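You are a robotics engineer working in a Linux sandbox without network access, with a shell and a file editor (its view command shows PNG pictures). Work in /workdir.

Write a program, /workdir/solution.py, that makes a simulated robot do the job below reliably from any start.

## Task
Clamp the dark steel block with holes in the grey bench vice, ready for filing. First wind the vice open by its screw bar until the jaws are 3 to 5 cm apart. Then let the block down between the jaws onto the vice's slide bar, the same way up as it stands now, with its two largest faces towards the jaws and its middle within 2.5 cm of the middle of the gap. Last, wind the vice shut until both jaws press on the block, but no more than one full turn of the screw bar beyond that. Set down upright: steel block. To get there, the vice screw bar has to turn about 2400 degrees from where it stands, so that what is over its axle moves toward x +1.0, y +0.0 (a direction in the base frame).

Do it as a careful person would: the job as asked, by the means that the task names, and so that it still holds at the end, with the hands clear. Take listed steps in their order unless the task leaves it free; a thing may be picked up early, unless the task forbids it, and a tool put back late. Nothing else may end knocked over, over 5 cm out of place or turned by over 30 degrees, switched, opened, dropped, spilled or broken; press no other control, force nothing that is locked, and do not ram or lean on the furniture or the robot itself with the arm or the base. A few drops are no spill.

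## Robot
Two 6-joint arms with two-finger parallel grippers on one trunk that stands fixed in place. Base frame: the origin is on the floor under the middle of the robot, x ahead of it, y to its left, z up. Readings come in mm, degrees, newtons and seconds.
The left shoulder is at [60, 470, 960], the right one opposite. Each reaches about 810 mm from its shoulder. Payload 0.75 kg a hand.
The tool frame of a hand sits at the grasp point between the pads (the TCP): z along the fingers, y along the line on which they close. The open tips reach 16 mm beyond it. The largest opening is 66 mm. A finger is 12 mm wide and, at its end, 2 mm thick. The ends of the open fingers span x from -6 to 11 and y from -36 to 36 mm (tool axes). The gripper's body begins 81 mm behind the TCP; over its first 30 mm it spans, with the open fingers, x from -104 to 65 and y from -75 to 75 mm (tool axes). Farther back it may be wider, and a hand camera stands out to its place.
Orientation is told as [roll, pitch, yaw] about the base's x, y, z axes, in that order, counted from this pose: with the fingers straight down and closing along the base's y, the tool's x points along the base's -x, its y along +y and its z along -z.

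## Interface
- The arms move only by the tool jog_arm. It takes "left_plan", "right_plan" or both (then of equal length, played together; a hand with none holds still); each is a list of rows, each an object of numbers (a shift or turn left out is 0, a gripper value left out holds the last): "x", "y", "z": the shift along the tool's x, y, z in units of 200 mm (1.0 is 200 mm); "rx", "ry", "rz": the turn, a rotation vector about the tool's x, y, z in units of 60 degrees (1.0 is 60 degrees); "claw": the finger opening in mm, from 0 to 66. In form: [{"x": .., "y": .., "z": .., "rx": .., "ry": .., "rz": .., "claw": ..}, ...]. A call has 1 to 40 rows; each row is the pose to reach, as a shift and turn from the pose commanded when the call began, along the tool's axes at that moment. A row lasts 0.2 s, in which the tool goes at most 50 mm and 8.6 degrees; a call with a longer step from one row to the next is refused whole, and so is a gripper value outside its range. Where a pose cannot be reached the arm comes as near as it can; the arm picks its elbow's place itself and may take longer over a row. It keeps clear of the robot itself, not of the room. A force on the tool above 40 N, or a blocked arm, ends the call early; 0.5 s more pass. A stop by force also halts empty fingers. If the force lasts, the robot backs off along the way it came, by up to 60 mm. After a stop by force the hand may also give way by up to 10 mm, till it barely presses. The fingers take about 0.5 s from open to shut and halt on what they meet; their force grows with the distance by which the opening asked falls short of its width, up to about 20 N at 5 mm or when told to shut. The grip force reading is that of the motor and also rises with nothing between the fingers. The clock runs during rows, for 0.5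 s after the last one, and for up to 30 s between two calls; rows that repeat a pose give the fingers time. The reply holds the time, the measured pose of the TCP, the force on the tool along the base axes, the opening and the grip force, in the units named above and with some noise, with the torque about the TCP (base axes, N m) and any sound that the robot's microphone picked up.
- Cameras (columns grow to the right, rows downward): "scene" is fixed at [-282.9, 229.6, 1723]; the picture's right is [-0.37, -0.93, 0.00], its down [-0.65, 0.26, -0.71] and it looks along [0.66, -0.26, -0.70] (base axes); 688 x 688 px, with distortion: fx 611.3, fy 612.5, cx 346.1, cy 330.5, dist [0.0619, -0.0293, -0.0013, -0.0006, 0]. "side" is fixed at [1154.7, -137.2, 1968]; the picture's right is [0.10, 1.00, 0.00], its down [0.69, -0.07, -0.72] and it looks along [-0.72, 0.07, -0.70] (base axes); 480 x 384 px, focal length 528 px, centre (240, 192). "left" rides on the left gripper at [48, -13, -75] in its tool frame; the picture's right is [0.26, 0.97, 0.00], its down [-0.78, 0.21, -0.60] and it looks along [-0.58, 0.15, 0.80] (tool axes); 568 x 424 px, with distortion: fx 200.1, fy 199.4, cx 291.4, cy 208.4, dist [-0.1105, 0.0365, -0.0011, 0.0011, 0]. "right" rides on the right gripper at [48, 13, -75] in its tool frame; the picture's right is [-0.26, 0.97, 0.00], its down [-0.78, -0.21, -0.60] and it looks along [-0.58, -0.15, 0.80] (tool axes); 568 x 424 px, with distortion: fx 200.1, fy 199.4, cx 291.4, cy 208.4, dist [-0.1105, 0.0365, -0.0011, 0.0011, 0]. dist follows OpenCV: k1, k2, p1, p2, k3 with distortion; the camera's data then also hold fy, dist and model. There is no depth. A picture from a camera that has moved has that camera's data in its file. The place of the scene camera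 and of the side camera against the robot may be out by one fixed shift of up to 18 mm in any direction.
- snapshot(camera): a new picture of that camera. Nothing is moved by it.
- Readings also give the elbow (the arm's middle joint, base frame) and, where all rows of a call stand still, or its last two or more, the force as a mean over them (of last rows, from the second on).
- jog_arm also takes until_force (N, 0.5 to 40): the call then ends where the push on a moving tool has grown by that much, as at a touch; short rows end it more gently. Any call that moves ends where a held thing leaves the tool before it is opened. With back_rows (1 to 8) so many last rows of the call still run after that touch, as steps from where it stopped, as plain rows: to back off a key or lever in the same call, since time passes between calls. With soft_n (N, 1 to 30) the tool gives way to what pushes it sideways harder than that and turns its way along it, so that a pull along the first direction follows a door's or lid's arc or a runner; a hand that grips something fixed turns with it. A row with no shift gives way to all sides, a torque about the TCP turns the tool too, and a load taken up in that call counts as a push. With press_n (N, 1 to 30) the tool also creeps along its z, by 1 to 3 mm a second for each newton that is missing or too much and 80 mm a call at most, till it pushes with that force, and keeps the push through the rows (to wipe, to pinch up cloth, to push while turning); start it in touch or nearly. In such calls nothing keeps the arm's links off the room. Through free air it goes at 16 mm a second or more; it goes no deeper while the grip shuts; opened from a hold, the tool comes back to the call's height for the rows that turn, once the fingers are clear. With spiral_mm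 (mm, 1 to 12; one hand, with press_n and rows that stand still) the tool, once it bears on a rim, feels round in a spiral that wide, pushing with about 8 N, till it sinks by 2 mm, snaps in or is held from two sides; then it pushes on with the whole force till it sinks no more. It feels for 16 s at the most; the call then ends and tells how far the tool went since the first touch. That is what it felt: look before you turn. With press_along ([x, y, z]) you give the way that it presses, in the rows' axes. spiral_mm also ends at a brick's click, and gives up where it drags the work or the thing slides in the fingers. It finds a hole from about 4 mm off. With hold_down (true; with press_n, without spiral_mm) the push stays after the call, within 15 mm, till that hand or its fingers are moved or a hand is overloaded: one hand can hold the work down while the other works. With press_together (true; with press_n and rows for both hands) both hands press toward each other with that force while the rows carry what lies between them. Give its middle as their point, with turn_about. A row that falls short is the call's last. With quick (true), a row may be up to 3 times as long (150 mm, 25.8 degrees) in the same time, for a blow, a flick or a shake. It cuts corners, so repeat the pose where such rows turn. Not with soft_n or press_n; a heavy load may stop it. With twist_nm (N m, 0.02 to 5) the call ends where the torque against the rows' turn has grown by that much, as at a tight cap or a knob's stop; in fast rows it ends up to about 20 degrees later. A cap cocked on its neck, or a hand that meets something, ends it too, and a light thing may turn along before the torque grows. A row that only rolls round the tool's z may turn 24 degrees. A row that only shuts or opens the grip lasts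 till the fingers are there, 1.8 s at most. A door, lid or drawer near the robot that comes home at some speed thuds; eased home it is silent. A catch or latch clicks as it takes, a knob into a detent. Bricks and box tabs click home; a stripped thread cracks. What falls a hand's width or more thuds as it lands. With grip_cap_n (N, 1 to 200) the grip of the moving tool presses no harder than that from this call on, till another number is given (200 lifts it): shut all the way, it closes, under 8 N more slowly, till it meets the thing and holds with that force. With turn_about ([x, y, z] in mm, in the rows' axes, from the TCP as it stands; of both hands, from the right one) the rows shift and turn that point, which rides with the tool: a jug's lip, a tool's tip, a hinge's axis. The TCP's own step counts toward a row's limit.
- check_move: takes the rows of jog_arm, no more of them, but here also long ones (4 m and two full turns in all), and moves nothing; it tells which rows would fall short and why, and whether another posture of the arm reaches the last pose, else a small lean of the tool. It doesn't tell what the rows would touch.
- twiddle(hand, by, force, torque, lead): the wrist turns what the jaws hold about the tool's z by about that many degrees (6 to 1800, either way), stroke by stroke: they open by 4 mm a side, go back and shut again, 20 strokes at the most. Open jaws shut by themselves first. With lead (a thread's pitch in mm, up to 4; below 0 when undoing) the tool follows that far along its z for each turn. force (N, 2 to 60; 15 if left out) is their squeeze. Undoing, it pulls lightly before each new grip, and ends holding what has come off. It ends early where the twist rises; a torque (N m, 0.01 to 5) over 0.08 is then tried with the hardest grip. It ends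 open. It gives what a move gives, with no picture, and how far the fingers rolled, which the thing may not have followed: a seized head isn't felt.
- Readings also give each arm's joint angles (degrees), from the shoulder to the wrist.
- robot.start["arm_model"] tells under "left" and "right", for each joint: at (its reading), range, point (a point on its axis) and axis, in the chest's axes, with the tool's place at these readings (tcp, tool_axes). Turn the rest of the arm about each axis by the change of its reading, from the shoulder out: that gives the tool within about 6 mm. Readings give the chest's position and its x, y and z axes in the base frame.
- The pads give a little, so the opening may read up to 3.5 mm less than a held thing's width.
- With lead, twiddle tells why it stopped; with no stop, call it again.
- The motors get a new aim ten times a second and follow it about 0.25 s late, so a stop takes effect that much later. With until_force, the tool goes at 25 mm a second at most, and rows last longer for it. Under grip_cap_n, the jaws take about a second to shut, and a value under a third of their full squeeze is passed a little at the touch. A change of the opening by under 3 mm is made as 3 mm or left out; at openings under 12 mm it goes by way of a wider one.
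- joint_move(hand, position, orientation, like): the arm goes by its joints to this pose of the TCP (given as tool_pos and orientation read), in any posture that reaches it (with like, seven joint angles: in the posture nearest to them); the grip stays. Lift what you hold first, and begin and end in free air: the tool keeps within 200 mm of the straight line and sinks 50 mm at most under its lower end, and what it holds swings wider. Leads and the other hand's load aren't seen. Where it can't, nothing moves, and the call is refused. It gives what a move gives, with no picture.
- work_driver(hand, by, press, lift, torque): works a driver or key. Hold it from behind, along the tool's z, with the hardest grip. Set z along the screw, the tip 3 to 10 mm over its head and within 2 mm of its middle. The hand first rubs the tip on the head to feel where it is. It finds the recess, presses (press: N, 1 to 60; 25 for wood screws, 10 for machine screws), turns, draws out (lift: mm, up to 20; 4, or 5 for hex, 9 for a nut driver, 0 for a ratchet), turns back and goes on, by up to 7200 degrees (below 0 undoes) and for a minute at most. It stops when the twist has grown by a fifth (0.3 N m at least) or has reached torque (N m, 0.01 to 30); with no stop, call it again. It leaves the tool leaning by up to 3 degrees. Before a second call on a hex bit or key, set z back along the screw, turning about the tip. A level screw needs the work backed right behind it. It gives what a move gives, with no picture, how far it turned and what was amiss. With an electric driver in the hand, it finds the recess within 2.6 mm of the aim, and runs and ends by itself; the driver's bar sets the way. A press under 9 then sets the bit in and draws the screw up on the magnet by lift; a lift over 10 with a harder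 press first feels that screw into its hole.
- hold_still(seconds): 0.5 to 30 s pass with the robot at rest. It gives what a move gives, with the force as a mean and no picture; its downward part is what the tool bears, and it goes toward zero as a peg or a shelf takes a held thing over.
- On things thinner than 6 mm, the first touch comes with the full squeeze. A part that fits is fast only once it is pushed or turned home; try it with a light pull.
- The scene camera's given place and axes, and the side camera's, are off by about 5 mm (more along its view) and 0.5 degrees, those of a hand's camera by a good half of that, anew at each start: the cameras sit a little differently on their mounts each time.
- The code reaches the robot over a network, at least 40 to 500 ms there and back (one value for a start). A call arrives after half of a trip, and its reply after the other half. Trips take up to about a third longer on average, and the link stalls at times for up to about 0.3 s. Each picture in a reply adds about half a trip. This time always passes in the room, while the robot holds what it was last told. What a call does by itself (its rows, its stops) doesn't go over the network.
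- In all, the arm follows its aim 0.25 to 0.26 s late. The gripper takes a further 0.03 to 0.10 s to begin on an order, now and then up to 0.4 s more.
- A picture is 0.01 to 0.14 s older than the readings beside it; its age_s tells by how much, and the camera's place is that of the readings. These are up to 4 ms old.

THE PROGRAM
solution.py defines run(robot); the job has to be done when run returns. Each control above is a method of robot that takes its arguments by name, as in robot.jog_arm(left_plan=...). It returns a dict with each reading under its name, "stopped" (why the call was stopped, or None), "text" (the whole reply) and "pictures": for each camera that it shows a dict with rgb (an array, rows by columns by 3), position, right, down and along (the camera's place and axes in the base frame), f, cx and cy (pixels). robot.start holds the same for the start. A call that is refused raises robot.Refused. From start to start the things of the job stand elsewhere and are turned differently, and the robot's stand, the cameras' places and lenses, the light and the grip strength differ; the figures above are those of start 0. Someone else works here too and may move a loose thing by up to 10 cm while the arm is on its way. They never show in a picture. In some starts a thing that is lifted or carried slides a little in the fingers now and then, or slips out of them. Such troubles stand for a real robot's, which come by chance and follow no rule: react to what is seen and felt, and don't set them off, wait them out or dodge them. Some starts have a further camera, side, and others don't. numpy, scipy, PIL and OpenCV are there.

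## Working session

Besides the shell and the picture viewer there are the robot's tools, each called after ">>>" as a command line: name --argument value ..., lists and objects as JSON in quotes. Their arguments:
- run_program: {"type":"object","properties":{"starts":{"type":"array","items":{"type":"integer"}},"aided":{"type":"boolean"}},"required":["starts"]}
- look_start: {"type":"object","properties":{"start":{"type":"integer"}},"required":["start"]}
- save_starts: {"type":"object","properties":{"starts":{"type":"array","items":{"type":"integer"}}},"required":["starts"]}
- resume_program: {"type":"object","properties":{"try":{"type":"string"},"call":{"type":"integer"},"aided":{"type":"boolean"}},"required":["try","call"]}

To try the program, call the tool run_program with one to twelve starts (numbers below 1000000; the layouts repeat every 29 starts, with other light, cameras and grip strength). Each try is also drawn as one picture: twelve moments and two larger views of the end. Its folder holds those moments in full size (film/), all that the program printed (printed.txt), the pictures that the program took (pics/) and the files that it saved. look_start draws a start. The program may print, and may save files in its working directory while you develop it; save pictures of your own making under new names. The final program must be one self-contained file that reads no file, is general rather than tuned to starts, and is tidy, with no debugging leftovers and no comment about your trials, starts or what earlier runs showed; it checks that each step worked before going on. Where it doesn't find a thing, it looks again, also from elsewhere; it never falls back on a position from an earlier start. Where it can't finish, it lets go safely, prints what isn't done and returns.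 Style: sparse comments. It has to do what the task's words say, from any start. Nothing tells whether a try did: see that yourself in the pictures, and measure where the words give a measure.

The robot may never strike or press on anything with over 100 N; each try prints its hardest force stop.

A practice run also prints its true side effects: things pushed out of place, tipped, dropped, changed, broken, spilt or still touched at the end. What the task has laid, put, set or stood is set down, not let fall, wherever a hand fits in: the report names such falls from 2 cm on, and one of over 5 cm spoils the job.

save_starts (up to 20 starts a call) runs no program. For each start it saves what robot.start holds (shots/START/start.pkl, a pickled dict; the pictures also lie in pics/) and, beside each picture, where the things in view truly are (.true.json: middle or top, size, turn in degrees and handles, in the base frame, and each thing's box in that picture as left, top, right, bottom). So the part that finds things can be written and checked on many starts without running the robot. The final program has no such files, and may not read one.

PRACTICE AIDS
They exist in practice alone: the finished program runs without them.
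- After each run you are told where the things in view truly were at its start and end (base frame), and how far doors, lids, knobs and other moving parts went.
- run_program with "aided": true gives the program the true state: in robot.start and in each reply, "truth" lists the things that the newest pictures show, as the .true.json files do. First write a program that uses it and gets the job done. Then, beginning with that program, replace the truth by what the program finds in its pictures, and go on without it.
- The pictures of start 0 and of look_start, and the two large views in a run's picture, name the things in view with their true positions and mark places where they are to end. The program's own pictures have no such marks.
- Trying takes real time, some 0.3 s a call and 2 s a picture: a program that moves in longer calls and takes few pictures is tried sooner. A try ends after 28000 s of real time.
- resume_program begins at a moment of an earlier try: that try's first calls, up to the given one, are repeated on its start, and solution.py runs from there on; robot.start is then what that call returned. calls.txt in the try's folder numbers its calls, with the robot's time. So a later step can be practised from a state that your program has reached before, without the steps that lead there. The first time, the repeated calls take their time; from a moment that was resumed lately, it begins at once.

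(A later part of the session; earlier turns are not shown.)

>>> run_program --starts '[662331,794282,25145,797184,463830,509506,622462,283859,965853,55921,276119,379795]'

```text
start 662331: the program ran to its end; ended at 469 s after 235 calls; force stops 0; side effects: none; picture: runs/026_start662331/film.png
truly, at the start (base frame, mm): vice screw bar middle [350.0, 23.0, 926.0], turned to -0.0 degrees (shut 0.0, open 200.0); steel setup block middle [397.0, 337.0, 905.0], turned 0.0 degrees; vice jaw middle [350.0, 98.0, 950.0], slid to -0.0 (shut 0.0, open 80.0); wood scrap middle [531.0, 529.0, 893.0], turned 0.0 degrees; wood scrap middle [513.0, 557.0, 893.0], turned -120.0 degrees; scrap tin middle [530.0, 548.0, 910.0], turned -90.0 degrees; wood scrap middle [547.0, 558.0, 893.0], turned 120.0 degrees
truly, at the end (base frame, mm): vice screw bar middle [350.0, 0.0, 926.0], turned to 1370.7 degrees (shut 0.0, open 200.0); steel setup block middle [351.0, 84.0, 967.0], turned 0.0 degrees; vice jaw middle [350.0, 75.0, 950.0], slid to 22.8 (shut 0.0, open 80.0)
truly, parts that move: vice screw bar turns from 0 (shut) to 200 (open) degrees: -0 at the start, -0 to 2759 on the way, 1370.7 at the end; vice jaw slides from 0 (shut) to 80 (open) mm: -0 at the start, -0 to 46 on the way, 22.8 at the end; drill chuck turns from 0 (shut) to 360 (open) degrees: 0 at the start, 0 to 0 on the way, 0 at the end; left machine bench drawer slides from 0 (shut) to 425 (open) mm: 0 at the start, 0 to 0 on the way, 0 at the end
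The block is clamped in the vice.

start 794282: the program ran to its end; ended at 487 s after 233 calls; force stops 0; side effects: none; picture: runs/026_start794282/film.png
truly, at the start (base frame, mm): vice screw bar middle [400.0, 23.0, 926.0], turned to -0.0 degrees (shut 0.0, open 200.0); steel setup block middle [465.0, 436.0, 905.0], turned 0.0 degrees; vice jaw middle [400.0, 98.0, 950.0], slid to -0.0 (shut 0.0, open 80.0)
truly, at the end (base frame, mm): vice screw bar middle [400.0, 0.0, 926.0], turned to 1372.2 degrees (shut 0.0, open 200.0); steel setup block middle [398.0, 84.0, 967.0], turned 0.0 degrees; vice jaw middle [400.0, 75.0, 950.0], slid to 22.9 (shut 0.0, open 80.0)
truly, parts that move: vice screw bar turns from 0 (shut) to 200 (open) degrees: -0 at the start, -0 to 2759.6 on the way, 1372.2 at the end; vice jaw slides from 0 (shut) to 80 (open) mm: -0 at the start, -0 to 46 on the way, 22.9 at the end; drill chuck turns from 0 (shut) to 360 (open) degrees: 0 at the start, 0 to 0 on the way, 0 at the end; drill press switch turns from -25 (shut) to 25 (open) degrees: -25 at the start, -25 to -25 on the way, -25 at the end; left machine bench drawer slides from 0 (shut) to 425 (open) mm: 0 at the start, 0 to 0 on the way, 0 at the end
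The block is clamped in the vice.

start 25145: the program ran to its end; ended at 505 s after 236 calls; force stops 0; side effects: none; picture: runs/026_start25145/film.png
truly, at the start (base frame, mm): vice screw bar middle [400.0, -27.0, 926.0], turned to -0.0 degrees (shut 0.0, open 200.0); steel setup block middle [437.0, 361.0, 905.0], turned 0.0 degrees; vice jaw middle [400.0, 48.0, 950.0], slid to -0.0 (shut 0.0, open 80.0)
truly, at the end (base frame, mm): vice screw bar middle [400.0, -50.0, 926.0], turned to 1373.1 degrees (shut 0.0, open 200.0); steel setup block middle [401.0, 34.0, 967.0], turned 0.0 degrees; vice jaw middle [400.0, 25.0, 950.0], slid to 22.9 (shut 0.0, open 80.0)
truly, parts that move: vice screw bar turns from 0 (shut) to 200 (open) degrees: -0 at the start, -0 to 2759.2 on the way, 1373.1 at the end; vice jaw slides from 0 (shut) to 80 (open) mm: -0 at the start, -0 to 46 on the way, 22.9 at the end; drill chuck turns from 0 (shut) to 360 (open) degrees: 0 at the start, 0 to 0 on the way, 0 at the end; left machine bench drawer slides from 0 (shut) to 425 (open) mm: 0 at the start, 0 to 0 on the way, 0 at the end
The block is clamped in the vice.

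start 797184: the program ran to its end; ended at 449 s after 235 calls; force stops 0; side effects: none; picture: runs/026_start797184/film.png
truly, at the start (base frame, mm): vice screw bar middle [350.0, 73.0, 926.0], turned to -0.0 degrees (shut 0.0, open 200.0); steel setup block middle [388.0, 395.0, 905.0], turned 0.0 degrees; vice jaw middle [350.0, 148.0, 950.0], slid to -0.0 (shut 0.0, open 80.0); wood scrap middle [513.0, 607.0, 893.0], turned -120.0 degrees; scrap tin middle [530.0, 598.0, 910.0], turned -90.0 degrees; wood scrap middle [547.0, 608.0, 893.0], turned 120.0 degrees; drill chuck middle [770.0, 448.0, 1227.0], turned to 0.0 degrees (shut 0.0, open 360.0); drill quill middle [770.0, 448.0, 1296.0], slid to -0.0 (shut 0.0, open 54.0)
truly, at the end (base frame, mm): vice screw bar middle [350.0, 50.0, 926.0], turned to 1370.6 degrees (shut 0.0, open 200.0); steel setup block middle [351.0, 134.0, 967.0], turned 0.0 degrees; vice jaw middle [350.0, 125.0, 950.0], slid to 22.8 (shut 0.0, open 80.0)
truly, parts that move: vice screw bar turns from 0 (shut) to 200 (open) degrees: -0 at the start, -0 to 2758.5 on the way, 1370.6 at the end; vice jaw slides from 0 (shut) to 80 (open) mm: -0 at the start, -0 to 46 on the way, 22.8 at the end; drill chuck turns from 0 (shut) to 360 (open) degrees: 0 at the start, 0 to 0 on the way, 0 at the end; drill quill slides from 0 (shut) to 54 (open) mm: -0 at the start, -0 to -0 on the way, -0 at the end; drill press switch turns from -25 (shut) to 25 (open) degrees: -25 at the start, -25 to -25 on the way, -25 at the end; left machine bench drawer slides from 0 (shut) to 425 (open) mm: 0 at the start, 0 to 0 on the way, 0 at the end
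The block is clamped in the vice.

start 463830: the program ran to its end; ended at 481 s after 237 calls; force stops 0; side effects: none; picture: runs/026_start463830/film.png
truly, at the start (base frame, mm): vice screw bar middle [450.0, 23.0, 926.0], turned to -0.0 degrees (shut 0.0, open 200.0); steel setup block middle [516.0, 327.0, 905.0], turned 0.0 degrees; vice jaw middle [450.0, 98.0, 950.0], slid to -0.0 (shut 0.0, open 80.0)
truly, at the end (base frame, mm): vice screw bar middle [450.0, 0.0, 926.0], turned to 1371.2 degrees (shut 0.0, open 200.0); steel setup block middle [450.0, 84.0, 967.0], turned 0.0 degrees; vice jaw middle [450.0, 75.0, 950.0], slid to 22.9 (shut 0.0, open 80.0)
truly, parts that move: vice screw bar turns from 0 (shut) to 200 (open) degrees: -0 at the start, -0 to 2759.5 on the way, 1371.2 at the end; vice jaw slides from 0 (shut) to 80 (open) mm: -0 at the start, -0 to 46 on the way, 22.9 at the end; drill chuck turns from 0 (shut) to 360 (open) degrees: 0 at the start, 0 to 0 on the way, 0 at the end; drill quill slides from 0 (shut) to 54 (open) mm: -0 at the start, -0 to -0 on the way, -0 at the end; drill press switch turns from -25 (shut) to 25 (open) degrees: -25 at the start, -25 to -25 on the way, -25 at the end; left machine bench drawer slides from 0 (shut) to 425 (open) mm: 0 at the start, 0 to 0 on the way, 0 at the end
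The block is clamped in the vice.

start 509506: the program ran to its end; ended at 479 s after 235 calls; force stops 0; side effects: none; picture: runs/026_start509506/film.png
truly, at the start (base frame, mm): vice screw bar middle [400.0, 23.0, 926.0], turned to -0.0 degrees (shut 0.0, open 200.0); steel setup block middle [416.0, 333.0, 905.0], turned 0.0 degrees; vice jaw middle [400.0, 98.0, 950.0], slid to -0.0 (shut 0.0, open 80.0)
truly, at the end (base frame, mm): vice screw bar middle [400.0, 0.0, 926.0], turned to 1370.7 degrees (shut 0.0, open 200.0); steel setup block middle [399.0, 84.0, 967.0], turned 0.0 degrees; vice jaw middle [400.0, 75.0, 950.0], slid to 22.8 (shut 0.0, open 80.0)
truly, parts that move: vice screw bar turns from 0 (shut) to 200 (open) degrees: -0 at the start, -0 to 2758.9 on the way, 1370.7 at the end; vice jaw slides from 0 (shut) to 80 (open) mm: -0 at the start, -0 to 46 on the way, 22.8 at the end; drill chuck turns from 0 (shut) to 360 (open) degrees: 0 at the start, 0 to 0 on the way, 0 at the end; left machine bench drawer slides from 0 (shut) to 425 (open) mm: 0 at the start, 0 to 0 on the way, 0 at the end
The block is clamped in the vice.

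start 622462: the program ran to its end; ended at 474 s after 234 calls; force stops 0; side effects: none; picture: runs/026_start622462/film.png
truly, at the start (base frame, mm): vice screw bar middle [400.0, 73.0, 926.0], turned to -0.0 degrees (shut 0.0, open 200.0); steel setup block middle [419.0, 373.0, 905.0], turned 0.0 degrees; vice jaw middle [400.0, 148.0, 950.0], slid to -0.0 (shut 0.0, open 80.0)
truly, at the end (base frame, mm): vice screw bar middle [400.0, 50.0, 926.0], turned to 1372.3 degrees (shut 0.0, open 200.0); steel setup block middle [401.0, 134.0, 967.0], turned 0.0 degrees; vice jaw middle [400.0, 125.0, 950.0], slid to 22.9 (shut 0.0, open 80.0)
truly, parts that move: vice screw bar turns from 0 (shut) to 200 (open) degrees: -0 at the start, -0 to 2758.7 on the way, 1372.3 at the end; vice jaw slides from 0 (shut) to 80 (open) mm: -0 at the start, -0 to 46 on the way, 22.9 at the end; left machine bench drawer slides from 0 (shut) to 425 (open) mm: 0 at the start, 0 to 0 on the way, 0 at the end
The block is clamped in the vice.

start 283859: the program ran to its end; ended at 544 s after 236 calls; force stops 0; side effects: none; picture: runs/026_start283859/film.png
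truly, at the start (base frame, mm): vice screw bar middle [400.0, 23.0, 926.0], turned to -0.0 degrees (shut 0.0, open 200.0); steel setup block middle [463.0, 254.0, 905.0], turned 0.0 degrees; vice jaw middle [400.0, 98.0, 950.0], slid to -0.0 (shut 0.0, open 80.0)
truly, at the end (base frame, mm): vice screw bar middle [400.0, 0.0, 926.0], turned to 1371.4 degrees (shut 0.0, open 200.0); steel setup block middle [401.0, 84.0, 967.0], turned 0.0 degrees; vice jaw middle [400.0, 75.0, 950.0], slid to 22.9 (shut 0.0, open 80.0)
truly, parts that move: vice screw bar turns from 0 (shut) to 200 (open) degrees: -0 at the start, -0 to 2758.9 on the way, 1371.4 at the end; vice jaw slides from 0 (shut) to 80 (open) mm: -0 at the start, -0 to 46 on the way, 22.9 at the end; drill chuck turns from 0 (shut) to 360 (open) degrees: 0 at the start, 0 to 0 on the way, 0 at the end; drill press switch turns from -25 (shut) to 25 (open) degrees: -25 at the start, -25 to -25 on the way, -25 at the end; drill quill slides from 0 (shut) to 54 (open) mm: -0 at the start, -0 to -0 on the way, -0 at the end; left machine bench drawer slides from 0 (shut) to 425 (open) mm: 0 at the start, 0 to 0 on the way, 0 at the end
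The block is clamped in the vice.

start 965853: the program ran to its end; ended at 474 s after 232 calls; force stops 0; side effects: none; picture: runs/026_start965853/film.png
truly, at the start (base frame, mm): vice screw bar middle [400.0, 23.0, 926.0], turned to -0.0 degrees (shut 0.0, open 200.0); steel setup block middle [424.0, 445.0, 905.0], turned 0.0 degrees; vice jaw middle [400.0, 98.0, 950.0], slid to -0.0 (shut 0.0, open 80.0); scrap tin middle [580.0, 548.0, 910.0], turned -90.0 degrees
truly, at the end (base frame, mm): vice screw bar middle [400.0, 0.0, 926.0], turned to 1372.5 degrees (shut 0.0, open 200.0); steel setup block middle [399.0, 84.0, 967.0], turned 0.0 degrees; vice jaw middle [400.0, 75.0, 950.0], slid to 22.9 (shut 0.0, open 80.0)
truly, parts that move: vice screw bar turns from 0 (shut) to 200 (open) degrees: -0 at the start, -0 to 2759.1 on the way, 1372.5 at the end; vice jaw slides from 0 (shut) to 80 (open) mm: -0 at the start, -0 to 46 on the way, 22.9 at the end; drill chuck turns from 0 (shut) to 360 (open) degrees: 0 at the start, 0 to 0 on the way, 0 at the end; left machine bench drawer slides from 0 (shut) to 425 (open) mm: 0 at the start, 0 to 0 on the way, 0 at the end
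The block is clamped in the vice.

start 55921: the program ran to its end; ended at 555 s after 237 calls; force stops 0; side effects: none; picture: runs/026_start55921/film.png
truly, at the start (base frame, mm): vice screw bar middle [400.0, 73.0, 926.0], turned to -0.0 degrees (shut 0.0, open 200.0); steel setup block middle [457.0, 340.0, 905.0], turned 0.0 degrees; vice jaw middle [400.0, 148.0, 950.0], slid to -0.0 (shut 0.0, open 80.0)
truly, at the end (base frame, mm): vice screw bar middle [400.0, 50.0, 926.0], turned to 1371.5 degrees (shut 0.0, open 200.0); steel setup block middle [401.0, 134.0, 967.0], turned 0.0 degrees; vice jaw middle [400.0, 125.0, 950.0], slid to 22.9 (shut 0.0, open 80.0)
truly, parts that move: vice screw bar turns from 0 (shut) to 200 (open) degrees: -0 at the start, -0 to 2757.9 on the way, 1371.5 at the end; vice jaw slides from 0 (shut) to 80 (open) mm: -0 at the start, -0 to 46 on the way, 22.9 at the end; drill chuck turns from 0 (shut) to 360 (open) degrees: 0 at the start, 0 to 0 on the way, 0 at the end; left machine bench drawer slides from 0 (shut) to 425 (open) mm: 0 at the start, 0 to 0 on the way, 0 at the end
The block is clamped in the vice.

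start 276119: the program ran to its end; ended at 489 s after 233 calls; force stops 0; side effects: none; picture: runs/026_start276119/film.png
truly, at the start (base frame, mm): vice screw bar middle [350.0, 23.0, 926.0], turned to -0.0 degrees (shut 0.0, open 200.0); steel setup block middle [407.0, 405.0, 905.0], turned 0.0 degrees; vice jaw middle [350.0, 98.0, 950.0], slid to -0.0 (shut 0.0, open 80.0); scrap tin middle [530.0, 548.0, 910.0], turned -90.0 degrees
truly, at the end (base frame, mm): vice screw bar middle [350.0, 0.0, 926.0], turned to 1372.1 degrees (shut 0.0, open 200.0); steel setup block middle [350.0, 84.0, 967.0], turned 0.0 degrees; vice jaw middle [350.0, 75.0, 950.0], slid to 22.9 (shut 0.0, open 80.0)
truly, parts that move: vice screw bar turns from 0 (shut) to 200 (open) degrees: -0 at the start, -0 to 2758.9 on the way, 1372.1 at the end; vice jaw slides from 0 (shut) to 80 (open) mm: -0 at the start, -0 to 46 on the way, 22.9 at the end; drill chuck turns from 0 (shut) to 360 (open) degrees: 0 at the start, 0 to 0 on the way, 0 at the end; drill quill slides from 0 (shut) to 54 (open) mm: -0 at the start, -0 to -0 on the way, -0 at the end; drill press switch turns from -25 (shut) to 25 (open) degrees: -25 at the start, -25 to -25 on the way, -25 at the end; left machine bench drawer slides from 0 (shut) to 425 (open) mm: 0 at the start, 0 to 0 on the way, 0 at the end
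The block is clamped in the vice.

start 379795: the program ran to its end; ended at 530 s after 237 calls; force stops 0; side effects: none; picture: runs/026_start379795/film.png
truly, at the start (base frame, mm): vice screw bar middle [400.0, -27.0, 926.0], turned to -0.0 degrees (shut 0.0, open 200.0); steel setup block middle [437.0, 363.0, 905.0], turned 0.0 degrees; vice jaw middle [400.0, 48.0, 950.0], slid to -0.0 (shut 0.0, open 80.0)
truly, at the end (base frame, mm): vice screw bar middle [400.0, -50.0, 926.0], turned to 1371.2 degrees (shut 0.0, open 200.0); steel setup block middle [400.0, 34.0, 967.0], turned 0.0 degrees; vice jaw middle [400.0, 25.0, 950.0], slid to 22.9 (shut 0.0, open 80.0)
truly, parts that move: vice screw bar turns from 0 (shut) to 200 (open) degrees: -0 at the start, -0 to 2758.7 on the way, 1371.2 at the end; vice jaw slides from 0 (shut) to 80 (open) mm: -0 at the start, -0 to 46 on the way, 22.9 at the end; drill chuck turns from 0 (shut) to 360 (open) degrees: 0 at the start, 0 to 0 on the way, 0 at the end; left machine bench drawer slides from 0 (shut) to 425 (open) mm: 0 at the start, 0 to 0 on the way, 0 at the end
The block is clamped in the vice.
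```

>>> run_program --starts '[564439,404476,131732,47401,3902,50825,149194,985207,190666,644256,740479,233444]'

```text
start 564439: the program ran to its end; ended at 516 s after 237 calls; force stops 0; side effects: none; picture: runs/027_start564439/film.png
truly, at the start (base frame, mm): vice screw bar middle [400.0, 23.0, 926.0], turned to -0.0 degrees (shut 0.0, open 200.0); steel setup block middle [448.0, 301.0, 905.0], turned 0.0 degrees; vice jaw middle [400.0, 98.0, 950.0], slid to -0.0 (shut 0.0, open 80.0)
truly, at the end (base frame, mm): vice screw bar middle [400.0, 0.0, 926.0], turned to 1372.3 degrees (shut 0.0, open 200.0); steel setup block middle [399.0, 84.0, 967.0], turned 0.0 degrees; vice jaw middle [400.0, 75.0, 950.0], slid to 22.9 (shut 0.0, open 80.0)
truly, parts that move: vice screw bar turns from 0 (shut) to 200 (open) degrees: -0 at the start, -0 to 2759.1 on the way, 1372.3 at the end; vice jaw slides from 0 (shut) to 80 (open) mm: -0 at the start, -0 to 46 on the way, 22.9 at the end; drill chuck turns from 0 (shut) to 360 (open) degrees: 0 at the start, 0 to 0 on the way, 0 at the end; drill quill slides from 0 (shut) to 54 (open) mm: -0 at the start, -0 to -0 on the way, -0 at the end; drill press switch turns from -25 (shut) to 25 (open) degrees: -25 at the start, -25 to -25 on the way, -25 at the end; left machine bench drawer slides from 0 (shut) to 425 (open) mm: 0 at the start, 0 to 0 on the way, 0 at the end
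The block is clamped in the vice.

start 404476: the program ran to its end; ended at 463 s after 250 calls; force stops 0; side effects: none; picture: runs/027_start404476/film.png
truly, at the start (base frame, mm): vice screw bar middle [400.0, -27.0, 926.0], turned to -0.0 degrees (shut 0.0, open 200.0); steel setup block middle [479.0, 320.0, 905.0], turned 0.0 degrees; vice jaw middle [400.0, 48.0, 950.0], slid to -0.0 (shut 0.0, open 80.0)
truly, at the end (base frame, mm): vice screw bar middle [400.0, -50.0, 926.0], turned to 1370.8 degrees (shut 0.0, open 200.0); steel setup block middle [399.0, 34.0, 967.0], turned 0.0 degrees; vice jaw middle [400.0, 25.0, 950.0], slid to 22.8 (shut 0.0, open 80.0)
truly, parts that move: vice screw bar turns from 0 (shut) to 200 (open) degrees: -0 at the start, -0 to 2758 on the way, 1370.8 at the end; vice jaw slides from 0 (shut) to 80 (open) mm: -0 at the start, -0 to 46 on the way, 22.8 at the end; drill chuck turns from 0 (shut) to 360 (open) degrees: 0 at the start, 0 to 0 on the way, 0 at the end; drill quill slides from 0 (shut) to 54 (open) mm: -0 at the start, -0 to -0 on the way, -0 at the end; drill press switch turns from -25 (shut) to 25 (open) degrees: -25 at the start, -25 to -25 on the way, -25 at the end; left machine bench drawer slides from 0 (shut) to 425 (open) mm: 0 at the start, 0 to 0 on the way, 0 at the end
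The block is clamped in the vice.

start 131732: the program ran to its end; ended at 488 s after 236 calls; force stops 0; side effects: none; picture: runs/027_start131732/film.png
truly, at the start (base frame, mm): vice screw bar middle [400.0, 23.0, 926.0], turned to -0.0 degrees (shut 0.0, open 200.0); steel setup block middle [435.0, 357.0, 905.0], turned 0.0 degrees; vice jaw middle [400.0, 98.0, 950.0], slid to -0.0 (shut 0.0, open 80.0); wood scrap middle [581.0, 529.0, 893.0], turned 0.0 degrees
truly, at the end (base frame, mm): vice screw bar middle [400.0, 0.0, 926.0], turned to 1370.8 degrees (shut 0.0, open 200.0); steel setup block middle [398.0, 84.0, 967.0], turned 0.0 degrees; vice jaw middle [400.0, 75.0, 950.0], slid to 22.8 (shut 0.0, open 80.0)
truly, parts that move: vice screw bar turns from 0 (shut) to 200 (open) degrees: -0 at the start, -0 to 2759.1 on the way, 1370.8 at the end; vice jaw slides from 0 (shut) to 80 (open) mm: -0 at the start, -0 to 46 on the way, 22.8 at the end; drill chuck turns from 0 (shut) to 360 (open) degrees: 0 at the start, 0 to 0 on the way, 0 at the end; left machine bench drawer slides from 0 (shut) to 425 (open) mm: 0 at the start, 0 to 0 on the way, 0 at the end
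The block is clamped in the vice.

start 47401: the program ran to its end; ended at 458 s after 239 calls; force stops 0; side effects: none; picture: runs/027_start47401/film.png
truly, at the start (base frame, mm): vice screw bar middle [350.0, 23.0, 926.0], turned to -0.0 degrees (shut 0.0, open 200.0); steel setup block middle [425.0, 371.0, 905.0], turned 0.0 degrees; vice jaw middle [350.0, 98.0, 950.0], slid to -0.0 (shut 0.0, open 80.0); wood scrap middle [513.0, 557.0, 893.0], turned -120.0 degrees; scrap tin middle [530.0, 548.0, 910.0], turned -90.0 degrees; wood scrap middle [547.0, 558.0, 893.0], turned 120.0 degrees
truly, at the end (base frame, mm): vice screw bar middle [350.0, 0.0, 926.0], turned to 1372.7 degrees (shut 0.0, open 200.0); steel setup block middle [351.0, 84.0, 967.0], turned 0.0 degrees; vice jaw middle [350.0, 75.0, 950.0], slid to 22.9 (shut 0.0, open 80.0)
truly, parts that move: vice screw bar turns from 0 (shut) to 200 (open) degrees: -0 at the start, -0 to 2758.5 on the way, 1372.7 at the end; vice jaw slides from 0 (shut) to 80 (open) mm: -0 at the start, -0 to 46 on the way, 22.9 at the end; drill chuck turns from 0 (shut) to 360 (open) degrees: 0 at the start, 0 to 0 on the way, 0 at the end; drill quill slides from 0 (shut) to 54 (open) mm: -0 at the start, -0 to -0 on the way, -0 at the end; left machine bench drawer slides from 0 (shut) to 425 (open) mm: 0 at the start, 0 to 0 on the way, 0 at the end
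The block is clamped in the vice.

start 3902: the program ran to its end; ended at 464 s after 237 calls; force stops 0; side effects: none; picture: runs/027_start3902/film.png
truly, at the start (base frame, mm): vice screw bar middle [450.0, -27.0, 926.0], turned to -0.0 degrees (shut 0.0, open 200.0); steel setup block middle [487.0, 331.0, 905.0], turned 0.0 degrees; vice jaw middle [450.0, 48.0, 950.0], slid to -0.0 (shut 0.0, open 80.0)
truly, at the end (base frame, mm): vice screw bar middle [450.0, -50.0, 926.0], turned to 1370.8 degrees (shut 0.0, open 200.0); steel setup block middle [453.0, 34.0, 967.0], turned 0.0 degrees; vice jaw middle [450.0, 25.0, 950.0], slid to 22.8 (shut 0.0, open 80.0)
truly, parts that move: vice screw bar turns from 0 (shut) to 200 (open) degrees: -0 at the start, -0 to 2759.2 on the way, 1370.8 at the end; vice jaw slides from 0 (shut) to 80 (open) mm: -0 at the start, -0 to 46 on the way, 22.8 at the end; drill chuck turns from 0 (shut) to 360 (open) degrees: 0 at the start, 0 to 0 on the way, 0 at the end; left machine bench drawer slides from 0 (shut) to 425 (open) mm: 0 at the start, 0 to 0 on the way, 0 at the end
The block is clamped in the vice.

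start 50825: the program ran to its end; ended at 468 s after 235 calls; force stops 0; side effects: none; picture: runs/027_start50825/film.png
truly, at the start (base frame, mm): vice screw bar middle [400.0, 23.0, 926.0], turned to -0.0 degrees (shut 0.0, open 200.0); steel setup block middle [454.0, 405.0, 905.0], turned 0.0 degrees; vice jaw middle [400.0, 98.0, 950.0], slid to -0.0 (shut 0.0, open 80.0)
truly, at the end (base frame, mm): vice screw bar middle [400.0, 0.0, 926.0], turned to 1373.0 degrees (shut 0.0, open 200.0); steel setup block middle [400.0, 84.0, 967.0], turned 0.0 degrees; vice jaw middle [400.0, 75.0, 950.0], slid to 22.9 (shut 0.0, open 80.0)
truly, parts that move: vice screw bar turns from 0 (shut) to 200 (open) degrees: -0 at the start, -0 to 2759.2 on the way, 1373 at the end; vice jaw slides from 0 (shut) to 80 (open) mm: -0 at the start, -0 to 46 on the way, 22.9 at the end; drill chuck turns from 0 (shut) to 360 (open) degrees: 0 at the start, 0 to 0 on the way, 0 at the end; drill quill slides from 0 (shut) to 54 (open) mm: -0 at the start, -0 to -0 on the way, -0 at the end; drill press switch turns from -25 (shut) to 25 (open) degrees: -25 at the start, -25 to -25 on the way, -25 at the end; left machine bench drawer slides from 0 (shut) to 425 (open) mm: 0 at the start, 0 to 0 on the way, 0 at the end
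The block is clamped in the vice.

start 149194: the program ran to its end; ended at 512 s after 238 calls; force stops 0; side effects: none; picture: runs/027_start149194/film.png
truly, at the start (base frame, mm): vice screw bar middle [450.0, 23.0, 926.0], turned to -0.0 degrees (shut 0.0, open 200.0); steel setup block middle [484.0, 342.0, 905.0], turned 0.0 degrees; vice jaw middle [450.0, 98.0, 950.0], slid to -0.0 (shut 0.0, open 80.0)
truly, at the end (base frame, mm): vice screw bar middle [450.0, 0.0, 926.0], turned to 1372.1 degrees (shut 0.0, open 200.0); steel setup block middle [452.0, 84.0, 967.0], turned 0.0 degrees; vice jaw middle [450.0, 75.0, 950.0], slid to 22.9 (shut 0.0, open 80.0)
truly, parts that move: vice screw bar turns from 0 (shut) to 200 (open) degrees: -0 at the start, -0 to 2758.9 on the way, 1372.1 at the end; vice jaw slides from 0 (shut) to 80 (open) mm: -0 at the start, -0 to 46 on the way, 22.9 at the end; drill chuck turns from 0 (shut) to 360 (open) degrees: 0 at the start, 0 to 0 on the way, 0 at the end; drill quill slides from 0 (shut) to 54 (open) mm: -0 at the start, -0 to -0 on the way, -0 at the end; left machine bench drawer slides from 0 (shut) to 425 (open) mm: 0 at the start, 0 to 0 on the way, 0 at the end
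The block is clamped in the vice.

start 985207: the program ran to its end; ended at 539 s after 237 calls; force stops 0; side effects: none; picture: runs/027_start985207/film.png
truly, at the start (base frame, mm): vice screw bar middle [450.0, -27.0, 926.0], turned to -0.0 degrees (shut 0.0, open 200.0); steel setup block middle [525.0, 203.0, 905.0], turned 0.0 degrees; vice jaw middle [450.0, 47.0, 950.0], slid to -0.0 (shut 0.0, open 80.0)
truly, at the end (base frame, mm): vice screw bar middle [450.0, -50.0, 926.0], turned to 1370.8 degrees (shut 0.0, open 200.0); steel setup block middle [452.0, 34.0, 967.0], turned 0.0 degrees; vice jaw middle [450.0, 25.0, 950.0], slid to 22.8 (shut 0.0, open 80.0)
truly, parts that move: vice screw bar turns from 0 (shut) to 200 (open) degrees: -0 at the start, -0 to 2759 on the way, 1370.8 at the end; vice jaw slides from 0 (shut) to 80 (open) mm: -0 at the start, -0 to 46 on the way, 22.8 at the end; drill chuck turns from 0 (shut) to 360 (open) degrees: 0 at the start, 0 to 0 on the way, 0 at the end; drill press switch turns from -25 (shut) to 25 (open) degrees: -25 at the start, -25 to -25 on the way, -25 at the end; drill quill slides from 0 (shut) to 54 (open) mm: -0 at the start, -0 to -0 on the way, -0 at the end; left machine bench drawer slides from 0 (shut) to 425 (open) mm: 0 at the start, 0 to 0 on the way, 0 at the end
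The block is clamped in the vice.

start 190666: the program ran to its end; ended at 535 s after 236 calls; force stops 0; side effects: none; picture: runs/027_start190666/film.png
truly, at the start (base frame, mm): vice screw bar middle [350.0, 23.0, 926.0], turned to -0.0 degrees (shut 0.0, open 200.0); steel setup block middle [383.0, 251.0, 905.0], turned 0.0 degrees; vice jaw middle [350.0, 98.0, 950.0], slid to -0.0 (shut 0.0, open 80.0)
truly, at the end (base frame, mm): vice screw bar middle [350.0, 0.0, 926.0], turned to 1373.0 degrees (shut 0.0, open 200.0); steel setup block middle [351.0, 84.0, 967.0], turned 0.0 degrees; vice jaw middle [350.0, 75.0, 950.0], slid to 22.9 (shut 0.0, open 80.0)
truly, parts that move: vice screw bar turns from 0 (shut) to 200 (open) degrees: -0 at the start, -0 to 2759.6 on the way, 1373 at the end; vice jaw slides from 0 (shut) to 80 (open) mm: -0 at the start, -0 to 46 on the way, 22.9 at the end; drill chuck turns from 0 (shut) to 360 (open) degrees: 0 at the start, 0 to 0 on the way, 0 at the end; left machine bench drawer slides from 0 (shut) to 425 (open) mm: 0 at the start, 0 to 0 on the way, 0 at the end
The block is clamped in the vice.

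start 644256: the program ran to its end; ended at 492 s after 235 calls; force stops 0; side effects: none; picture: runs/027_start644256/film.png
truly, at the start (base frame, mm): vice screw bar middle [400.0, -27.0, 926.0], turned to -0.0 degrees (shut 0.0, open 200.0); steel setup block middle [458.0, 376.0, 905.0], turned 0.0 degrees; vice jaw middle [400.0, 48.0, 950.0], slid to -0.0 (shut 0.0, open 80.0)
truly, at the end (base frame, mm): vice screw bar middle [400.0, -50.0, 926.0], turned to 1372.3 degrees (shut 0.0, open 200.0); steel setup block middle [400.0, 34.0, 967.0], turned 0.0 degrees; vice jaw middle [400.0, 25.0, 950.0], slid to 22.9 (shut 0.0, open 80.0)
truly, parts that move: vice screw bar turns from 0 (shut) to 200 (open) degrees: -0 at the start, -0 to 2758.8 on the way, 1372.3 at the end; vice jaw slides from 0 (shut) to 80 (open) mm: -0 at the start, -0 to 46 on the way, 22.9 at the end; drill chuck turns from 0 (shut) to 360 (open) degrees: 0 at the start, 0 to 0 on the way, 0 at the end; drill quill slides from 0 (shut) to 54 (open) mm: -0 at the start, -0 to -0 on the way, -0 at the end; left machine bench drawer slides from 0 (shut) to 425 (open) mm: 0 at the start, 0 to 0 on the way, 0 at the end
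The block is clamped in the vice.

start 740479: the program ran to its end; ended at 507 s after 234 calls; force stops 0; side effects: none; picture: runs/027_start740479/film.png
truly, at the start (base frame, mm): vice screw bar middle [400.0, -27.0, 926.0], turned to -0.0 degrees (shut 0.0, open 200.0); steel setup block middle [473.0, 265.0, 905.0], turned 0.0 degrees; vice jaw middle [400.0, 48.0, 950.0], slid to -0.0 (shut 0.0, open 80.0)
truly, at the end (base frame, mm): vice screw bar middle [400.0, -50.0, 926.0], turned to 1371.1 degrees (shut 0.0, open 200.0); steel setup block middle [402.0, 34.0, 967.0], turned 0.0 degrees; vice jaw middle [400.0, 25.0, 950.0], slid to 22.9 (shut 0.0, open 80.0)
truly, parts that move: vice screw bar turns from 0 (shut) to 200 (open) degrees: -0 at the start, -0 to 2758.5 on the way, 1371.1 at the end; vice jaw slides from 0 (shut) to 80 (open) mm: -0 at the start, -0 to 46 on the way, 22.9 at the end; drill chuck turns from 0 (shut) to 360 (open) degrees: 0 at the start, 0 to 0 on the way, 0 at the end; drill quill slides from 0 (shut) to 54 (open) mm: -0 at the start, -0 to -0 on the way, -0 at the end; drill press switch turns from -25 (shut) to 25 (open) degrees: -25 at the start, -25 to -25 on the way, -25 at the end; left machine bench drawer slides from 0 (shut) to 425 (open) mm: 0 at the start, 0 to 0 on the way, 0 at the end
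The block is clamped in the vice.

start 233444: the program ran to its end; ended at 492 s after 237 calls; force stops 0; side effects: none; picture: runs/027_start233444/film.png
truly, at the start (base frame, mm): vice screw bar middle [400.0, 73.0, 926.0], turned to -0.0 degrees (shut 0.0, open 200.0); steel setup block middle [477.0, 338.0, 905.0], turned 0.0 degrees; vice jaw middle [400.0, 148.0, 950.0], slid to -0.0 (shut 0.0, open 80.0)
truly, at the end (base frame, mm): vice screw bar middle [400.0, 50.0, 926.0], turned to 1372.1 degrees (shut 0.0, open 200.0); steel setup block middle [402.0, 134.0, 967.0], turned 0.0 degrees; vice jaw middle [400.0, 125.0, 950.0], slid to 22.9 (shut 0.0, open 80.0)
truly, parts that move: vice screw bar turns from 0 (shut) to 200 (open) degrees: -0 at the start, -0 to 2758.2 on the way, 1372.1 at the end; vice jaw slides from 0 (shut) to 80 (open) mm: -0 at the start, -0 to 46 on the way, 22.9 at the end; drill chuck turns from 0 (shut) to 360 (open) degrees: 0 at the start, 0 to 0 on the way, 0 at the end; drill quill slides from 0 (shut) to 54 (open) mm: -0 at the start, -0 to -0 on the way, -0 at the end; left machine bench drawer slides from 0 (shut) to 425 (open) mm: 0 at the start, 0 to 0 on the way, 0 at the end
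The block is clamped in the vice.
```

>>> run_program --starts '[280367,430501,261693,960623,177624,885415,787108,832858,116687,388683,620314,487590]'

```text
start 280367: the program ran to its end; ended at 455 s after 237 calls; force stops 0; side effects: none; picture: runs/028_start280367/film.png
truly, at the start (base frame, mm): vice screw bar middle [400.0, 73.0, 926.0], turned to -0.0 degrees (shut 0.0, open 200.0); steel setup block middle [476.0, 337.0, 905.0], turned 0.0 degrees; vice jaw middle [400.0, 148.0, 950.0], slid to -0.0 (shut 0.0, open 80.0)
truly, at the end (base frame, mm): vice screw bar middle [400.0, 50.0, 926.0], turned to 1372.0 degrees (shut 0.0, open 200.0); steel setup block middle [401.0, 134.0, 967.0], turned 0.0 degrees; vice jaw middle [400.0, 125.0, 950.0], slid to 22.9 (shut 0.0, open 80.0)
truly, parts that move: vice screw bar turns from 0 (shut) to 200 (open) degrees: -0 at the start, -0 to 2758.6 on the way, 1372 at the end; vice jaw slides from 0 (shut) to 80 (open) mm: -0 at the start, -0 to 46 on the way, 22.9 at the end; drill chuck turns from 0 (shut) to 360 (open) degrees: 0 at the start, 0 to 0 on the way, 0 at the end; left machine bench drawer slides from 0 (shut) to 425 (open) mm: 0 at the start, 0 to 0 on the way, 0 at the end
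The block is clamped in the vice.

start 430501: the program ran to its end; ended at 523 s after 232 calls; force stops 0; side effects: none; picture: runs/028_start430501/film.png
truly, at the start (base frame, mm): vice screw bar middle [400.0, -27.0, 926.0], turned to -0.0 degrees (shut 0.0, open 200.0); steel setup block middle [421.0, 219.0, 905.0], turned 0.0 degrees; vice jaw middle [400.0, 47.0, 950.0], slid to -0.0 (shut 0.0, open 80.0)
truly, at the end (base frame, mm): vice screw bar middle [400.0, -50.0, 926.0], turned to 1371.8 degrees (shut 0.0, open 200.0); steel setup block middle [400.0, 34.0, 967.0], turned 0.0 degrees; vice jaw middle [400.0, 25.0, 950.0], slid to 22.9 (shut 0.0, open 80.0)
truly, parts that move: vice screw bar turns from 0 (shut) to 200 (open) degrees: -0 at the start, -0 to 2759.2 on the way, 1371.8 at the end; vice jaw slides from 0 (shut) to 80 (open) mm: -0 at the start, -0 to 46 on the way, 22.9 at the end; drill chuck turns from 0 (shut) to 360 (open) degrees: 0 at the start, 0 to 0 on the way, 0 at the end; left machine bench drawer slides from 0 (shut) to 425 (open) mm: 0 at the start, 0 to 0 on the way, 0 at the end
The block is clamped in the vice.

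start 261693: the program ran to its end; ended at 489 s after 235 calls; force stops 0; side effects: none; picture: runs/028_start261693/film.png
truly, at the start (base frame, mm): vice screw bar middle [450.0, 23.0, 926.0], turned to -0.0 degrees (shut 0.0, open 200.0); steel setup block middle [467.0, 409.0, 905.0], turned 0.0 degrees; vice jaw middle [450.0, 98.0, 950.0], slid to -0.0 (shut 0.0, open 80.0)
truly, at the end (base frame, mm): vice screw bar middle [450.0, 0.0, 926.0], turned to 1370.5 degrees (shut 0.0, open 200.0); steel setup block middle [451.0, 84.0, 967.0], turned 0.0 degrees; vice jaw middle [450.0, 75.0, 950.0], slid to 22.8 (shut 0.0, open 80.0)
truly, parts that move: vice screw bar turns from 0 (shut) to 200 (open) degrees: -0 at the start, -0 to 2758.8 on the way, 1370.5 at the end; vice jaw slides from 0 (shut) to 80 (open) mm: -0 at the start, -0 to 46 on the way, 22.8 at the end; drill chuck turns from 0 (shut) to 360 (open) degrees: 0 at the start, 0 to 0 on the way, 0 at the end; left machine bench drawer slides from 0 (shut) to 425 (open) mm: 0 at the start, 0 to 0 on the way, 0 at the end
The block is clamped in the vice.

start 960623: the program ran to its end; ended at 442 s after 236 calls; force stops 0; side effects: none; picture: runs/028_start960623/film.png
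truly, at the start (base frame, mm): vice screw bar middle [400.0, 23.0, 926.0], turned to -0.0 degrees (shut 0.0, open 200.0); steel setup block middle [472.0, 364.0, 905.0], turned 0.0 degrees; vice jaw middle [400.0, 98.0, 950.0], slid to -0.0 (shut 0.0, open 80.0)
truly, at the end (base frame, mm): vice screw bar middle [400.0, 0.0, 926.0], turned to 1371.9 degrees (shut 0.0, open 200.0); steel setup block middle [399.0, 84.0, 967.0], turned 0.0 degrees; vice jaw middle [400.0, 75.0, 950.0], slid to 22.9 (shut 0.0, open 80.0)
truly, parts that move: vice screw bar turns from 0 (shut) to 200 (open) degrees: -0 at the start, -0 to 2758.7 on the way, 1371.9 at the end; vice jaw slides from 0 (shut) to 80 (open) mm: -0 at the start, -0 to 46 on the way, 22.9 at the end; drill chuck turns from 0 (shut) to 360 (open) degrees: 0 at the start, 0 to 0 on the way, 0 at the end; drill quill slides from 0 (shut) to 54 (open) mm: -0 at the start, -0 to -0 on the way, -0 at the end; drill press switch turns from -25 (shut) to 25 (open) degrees: -25 at the start, -25 to -25 on the way, -25 at the end; left machine bench drawer slides from 0 (shut) to 425 (open) mm: 0 at the start, 0 to 0 on the way, 0 at the end
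The block is clamped in the vice.

start 177624: the program ran to its end; ended at 459 s after 240 calls; force stops 0; side effects: none; picture: runs/028_start177624/film.png
truly, at the start (base frame, mm): vice screw bar middle [350.0, 23.0, 926.0], turned to -0.0 degrees (shut 0.0, open 200.0); steel setup block middle [393.0, 273.0, 905.0], turned 0.0 degrees; vice jaw middle [350.0, 98.0, 950.0], slid to -0.0 (shut 0.0, open 80.0)
truly, at the end (base frame, mm): vice screw bar middle [350.0, 0.0, 926.0], turned to 1371.5 degrees (shut 0.0, open 200.0); steel setup block middle [350.0, 84.0, 967.0], turned 0.0 degrees; vice jaw middle [350.0, 75.0, 950.0], slid to 22.9 (shut 0.0, open 80.0)
truly, parts that move: vice screw bar turns from 0 (shut) to 200 (open) degrees: -0 at the start, -0 to 2758.5 on the way, 1371.5 at the end; vice jaw slides from 0 (shut) to 80 (open) mm: -0 at the start, -0 to 46 on the way, 22.9 at the end; drill chuck turns from 0 (shut) to 360 (open) degrees: 0 at the start, 0 to 0 on the way, 0 at the end; left machine bench drawer slides from 0 (shut) to 425 (open) mm: 0 at the start, 0 to 0 on the way, 0 at the end
The block is clamped in the vice.

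start 885415: the program ran to its end; ended at 452 s after 233 calls; force stops 0; side effects: none; picture: runs/028_start885415/film.png
truly, at the start (base frame, mm): vice screw bar middle [450.0, -27.0, 926.0], turned to -0.0 degrees (shut 0.0, open 200.0); steel setup block middle [487.0, 331.0, 905.0], turned 0.0 degrees; vice jaw middle [450.0, 48.0, 950.0], slid to -0.0 (shut 0.0, open 80.0)
truly, at the end (base frame, mm): vice screw bar middle [450.0, -50.0, 926.0], turned to 1370.3 degrees (shut 0.0, open 200.0); steel setup block middle [450.0, 34.0, 967.0], turned 0.0 degrees; vice jaw middle [450.0, 25.0, 950.0], slid to 22.8 (shut 0.0, open 80.0)
truly, parts that move: vice screw bar turns from 0 (shut) to 200 (open) degrees: -0 at the start, -0 to 2759.2 on the way, 1370.3 at the end; vice jaw slides from 0 (shut) to 80 (open) mm: -0 at the start, -0 to 46 on the way, 22.8 at the end; drill chuck turns from 0 (shut) to 360 (open) degrees: 0 at the start, 0 to 0 on the way, 0 at the end; left machine bench drawer slides from 0 (shut) to 425 (open) mm: 0 at the start, 0 to 0 on the way, 0 at the end
The block is clamped in the vice.

start 787108: the program ran to its end; ended at 455 s after 231 calls; force stops 0; side effects: none; picture: runs/028_start787108/film.png
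truly, at the start (base frame, mm): vice screw bar middle [450.0, -27.0, 926.0], turned to -0.0 degrees (shut 0.0, open 200.0); steel setup block middle [525.0, 203.0, 905.0], turned 0.0 degrees; vice jaw middle [450.0, 48.0, 950.0], slid to -0.0 (shut 0.0, open 80.0)
truly, at the end (base frame, mm): vice screw bar middle [450.0, -50.0, 926.0], turned to 1370.4 degrees (shut 0.0, open 200.0); steel setup block middle [450.0, 34.0, 967.0], turned 0.0 degrees; vice jaw middle [450.0, 25.0, 950.0], slid to 22.8 (shut 0.0, open 80.0)
truly, parts that move: vice screw bar turns from 0 (shut) to 200 (open) degrees: -0 at the start, -0 to 2758.8 on the way, 1370.4 at the end; vice jaw slides from 0 (shut) to 80 (open) mm: -0 at the start, -0 to 46 on the way, 22.8 at the end; drill chuck turns from 0 (shut) to 360 (open) degrees: 0 at the start, 0 to 0 on the way, 0 at the end; drill press switch turns from -25 (shut) to 25 (open) degrees: -25 at the start, -25 to -25 on the way, -25 at the end; drill quill slides from 0 (shut) to 54 (open) mm: -0 at the start, -0 to -0 on the way, -0 at the end; left machine bench drawer slides from 0 (shut) to 425 (open) mm: 0 at the start, 0 to 0 on the way, 0 at the end
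The block is clamped in the vice.

start 832858: the program ran to its end; ended at 492 s after 233 calls; force stops 0; side effects: none; picture: runs/028_start832858/film.png
truly, at the start (base frame, mm): vice screw bar middle [400.0, 23.0, 926.0], turned to -0.0 degrees (shut 0.0, open 200.0); steel setup block middle [463.0, 254.0, 905.0], turned 0.0 degrees; vice jaw middle [400.0, 98.0, 950.0], slid to -0.0 (shut 0.0, open 80.0)
truly, at the end (base frame, mm): vice screw bar middle [400.0, 0.0, 926.0], turned to 1370.0 degrees (shut 0.0, open 200.0); steel setup block middle [401.0, 84.0, 967.0], turned 0.0 degrees; vice jaw middle [400.0, 75.0, 950.0], slid to 22.8 (shut 0.0, open 80.0)
truly, parts that move: vice screw bar turns from 0 (shut) to 200 (open) degrees: -0 at the start, -0 to 2758.9 on the way, 1370 at the end; vice jaw slides from 0 (shut) to 80 (open) mm: -0 at the start, -0 to 46 on the way, 22.8 at the end; drill chuck turns from 0 (shut) to 360 (open) degrees: 0 at the start, 0 to 0 on the way, 0 at the end; drill press switch turns from -25 (shut) to 25 (open) degrees: -25 at the start, -25 to -25 on the way, -25 at the end; left machine bench drawer slides from 0 (shut) to 425 (open) mm: 0 at the start, 0 to 0 on the way, 0 at the end
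The block is clamped in the vice.

start 116687: the program ran to its end; ended at 464 s after 231 calls; force stops 0; side effects: none; picture: runs/028_start116687/film.png
truly, at the start (base frame, mm): vice screw bar middle [350.0, 23.0, 926.0], turned to -0.0 degrees (shut 0.0, open 200.0); steel setup block middle [383.0, 251.0, 905.0], turned 0.0 degrees; vice jaw middle [350.0, 98.0, 950.0], slid to -0.0 (shut 0.0, open 80.0)
truly, at the end (base frame, mm): vice screw bar middle [350.0, 0.0, 926.0], turned to 1370.6 degrees (shut 0.0, open 200.0); steel setup block middle [353.0, 84.0, 967.0], turned 0.0 degrees; vice jaw middle [350.0, 75.0, 950.0], slid to 22.8 (shut 0.0, open 80.0)
truly, parts that move: vice screw bar turns from 0 (shut) to 200 (open) degrees: -0 at the start, -0 to 2760 on the way, 1370.6 at the end; vice jaw slides from 0 (shut) to 80 (open) mm: -0 at the start, -0 to 46 on the way, 22.8 at the end; drill chuck turns from 0 (shut) to 360 (open) degrees: 0 at the start, 0 to 0 on the way, 0 at the end; left machine bench drawer slides from 0 (shut) to 425 (open) mm: 0 at the start, 0 to 0 on the way, 0 at the end
The block is clamped in the vice.

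start 388683: the program ran to its end; ended at 519 s after 235 calls; force stops 0; side effects: none; picture: runs/028_start388683/film.png
truly, at the start (base frame, mm): vice screw bar middle [400.0, -27.0, 926.0], turned to -0.0 degrees (shut 0.0, open 200.0); steel setup block middle [421.0, 219.0, 905.0], turned 0.0 degrees; vice jaw middle [400.0, 48.0, 950.0], slid to -0.0 (shut 0.0, open 80.0)
truly, at the end (base frame, mm): vice screw bar middle [400.0, -50.0, 926.0], turned to 1372.4 degrees (shut 0.0, open 200.0); steel setup block middle [403.0, 34.0, 967.0], turned 0.0 degrees; vice jaw middle [400.0, 25.0, 950.0], slid to 22.9 (shut 0.0, open 80.0)
truly, parts that move: vice screw bar turns from 0 (shut) to 200 (open) degrees: -0 at the start, -0 to 2758.9 on the way, 1372.4 at the end; vice jaw slides from 0 (shut) to 80 (open) mm: -0 at the start, -0 to 46 on the way, 22.9 at the end; drill chuck turns from 0 (shut) to 360 (open) degrees: 0 at the start, 0 to 0 on the way, 0 at the end; left machine bench drawer slides from 0 (shut) to 425 (open) mm: 0 at the start, 0 to 0 on the way, 0 at the end
The block is clamped in the vice.

start 620314: the program ran to its end; ended at 504 s after 239 calls; force stops 0; side effects: none; picture: runs/028_start620314/film.png
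truly, at the start (base frame, mm): vice screw bar middle [450.0, 23.0, 926.0], turned to -0.0 degrees (shut 0.0, open 200.0); steel setup block middle [516.0, 327.0, 905.0], turned 0.0 degrees; vice jaw middle [450.0, 98.0, 950.0], slid to -0.0 (shut 0.0, open 80.0)
truly, at the end (base frame, mm): vice screw bar middle [450.0, 0.0, 926.0], turned to 1371.7 degrees (shut 0.0, open 200.0); steel setup block middle [449.0, 84.0, 967.0], turned 0.0 degrees; vice jaw middle [450.0, 75.0, 950.0], slid to 22.9 (shut 0.0, open 80.0)
truly, parts that move: vice screw bar turns from 0 (shut) to 200 (open) degrees: -0 at the start, -0 to 2759 on the way, 1371.7 at the end; vice jaw slides from 0 (shut) to 80 (open) mm: -0 at the start, -0 to 46 on the way, 22.9 at the end; drill chuck turns from 0 (shut) to 360 (open) degrees: 0 at the start, 0 to 0 on the way, 0 at the end; drill quill slides from 0 (shut) to 54 (open) mm: -0 at the start, -0 to -0 on the way, -0 at the end; drill press switch turns from -25 (shut) to 25 (open) degrees: -25 at the start, -25 to -25 on the way, -25 at the end; left machine bench drawer slides from 0 (shut) to 425 (open) mm: 0 at the start, 0 to 0 on the way, 0 at the end
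The block is clamped in the vice.

start 487590: the program ran to its end; ended at 497 s after 234 calls; force stops 0; side effects: none; picture: runs/028_start487590/film.png
truly, at the start (base frame, mm): vice screw bar middle [400.0, -27.0, 926.0], turned to -0.0 degrees (shut 0.0, open 200.0); steel setup block middle [479.0, 320.0, 905.0], turned 0.0 degrees; vice jaw middle [400.0, 48.0, 950.0], slid to -0.0 (shut 0.0, open 80.0)
truly, at the end (base frame, mm): vice screw bar middle [400.0, -50.0, 926.0], turned to 1370.8 degrees (shut 0.0, open 200.0); steel setup block middle [398.0, 34.0, 967.0], turned 0.0 degrees; vice jaw middle [400.0, 25.0, 950.0], slid to 22.8 (shut 0.0, open 80.0)
truly, parts that move: vice screw bar turns from 0 (shut) to 200 (open) degrees: -0 at the start, -0 to 2759.4 on the way, 1370.8 at the end; vice jaw slides from 0 (shut) to 80 (open) mm: -0 at the start, -0 to 46 on the way, 22.8 at the end; drill chuck turns from 0 (shut) to 360 (open) degrees: 0 at the start, 0 to 0 on the way, 0 at the end; drill quill slides from 0 (shut) to 54 (open) mm: -0 at the start, -0 to -0 on the way, -0 at the end; drill press switch turns from -25 (shut) to 25 (open) degrees: -25 at the start, -25 to -25 on the way, -25 at the end; left machine bench drawer slides from 0 (shut) to 425 (open) mm: 0 at the start, 0 to 0 on the way, 0 at the end
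The block is clamped in the vice.
```

```bash
cd /workdir; for s in 404476 564439; do awk '{printf "%s", substr($4,1,1)=="j" ? ($4=="jog_arm"?"j":"J") : ($4=="snapshot"?"S ":"H")}' runs/027_start$s/calls.txt; echo; done
```

```text
S JS jS jS jjS jjjjjjS jjjjjjS jS jjjjjjS jjjjjS jjjjjjS jjjjjjS jjjjjjS jjjjS jjjjjjS jjjjjjS jjjjjjS jjjjjjS jjjjjjS jjjjjjS jjjjjjS jjjjjjS jjjjS jjjjjjS jjjjS jS S jS jS jS jjS jjjjS jS jS jS jjjS jHS jjjjS jS jS jjS jjjjjjS jjjjjS jjjjjS jjjjjS jjjjjS jjjjjS jjjjjS jjjjjS jjjjS jjjjjS jS jjjjS jS j
S JS jS jS jjS jjjjjjS jjjjjjS jjjjjjS jjjjjjS jjjjjjS jjjjjjS jjjjS jjjjjjS jjjjjjS jjjjjjS jjjjjjS jjjjjS jjjjjjS jjjjjjS jjjjjjS jjjjjjS jjjjS jS S jS jS jS jjS jjjS jS jS jS jjjjS jHS jjjjS jS jS jjS jjjjjS jjjjjS jjjjjS jjjjjS jjjjjS jjjjjS jjjjjjS jjjjjjS jjjjS jjjjS jS jjjjjS jS j
```

```bash
cd /workdir; for d in runs/026_* runs/027_* runs/028_*; do cmp -s solution.py $d/solution.py || echo "differs $d"; done; cat runs/02[678]_*/printed.txt | sort | uniq -c; grep -nE "open\(|truth|pickle|imwrite|import " solution.py; ls runs/028_start787108/pics | tail -4
```

```text
     36 The block is clamped in the vice.
5:import re
6:import warnings
8:import cv2
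9:import numpy as np
10:from numpy.linalg import inv, norm
11:from scipy.spatial.transform import Rotation as Rot
266_right.json
266_right.png
268_left.json
268_left.png
```

```bash
cd /workdir; python - <<'E'
import glob, cv2, numpy as np
tiles=[]
for d in sorted(glob.glob('runs/028_*')):
    f=sorted(glob.glob(d+'/pics/*left*.png')+glob.glob(d+'/pics/*left*.jpg'))[-1]
    im=cv2.imread(f); h,w=im.shape[:2]
    im=cv2.resize(im[20:280,130:450],(400,325),interpolation=cv2.INTER_CUBIC)
    cv2.putText(im,d.split('start')[1],(5,20),0,.6,(0,255,255),2); tiles.append(im)
cv2.imwrite('v/final_ends.png',np.vstack([np.hstack(tiles[i:i+4]) for i in (0,4,8)]))
E
```

```text
(no output)
```

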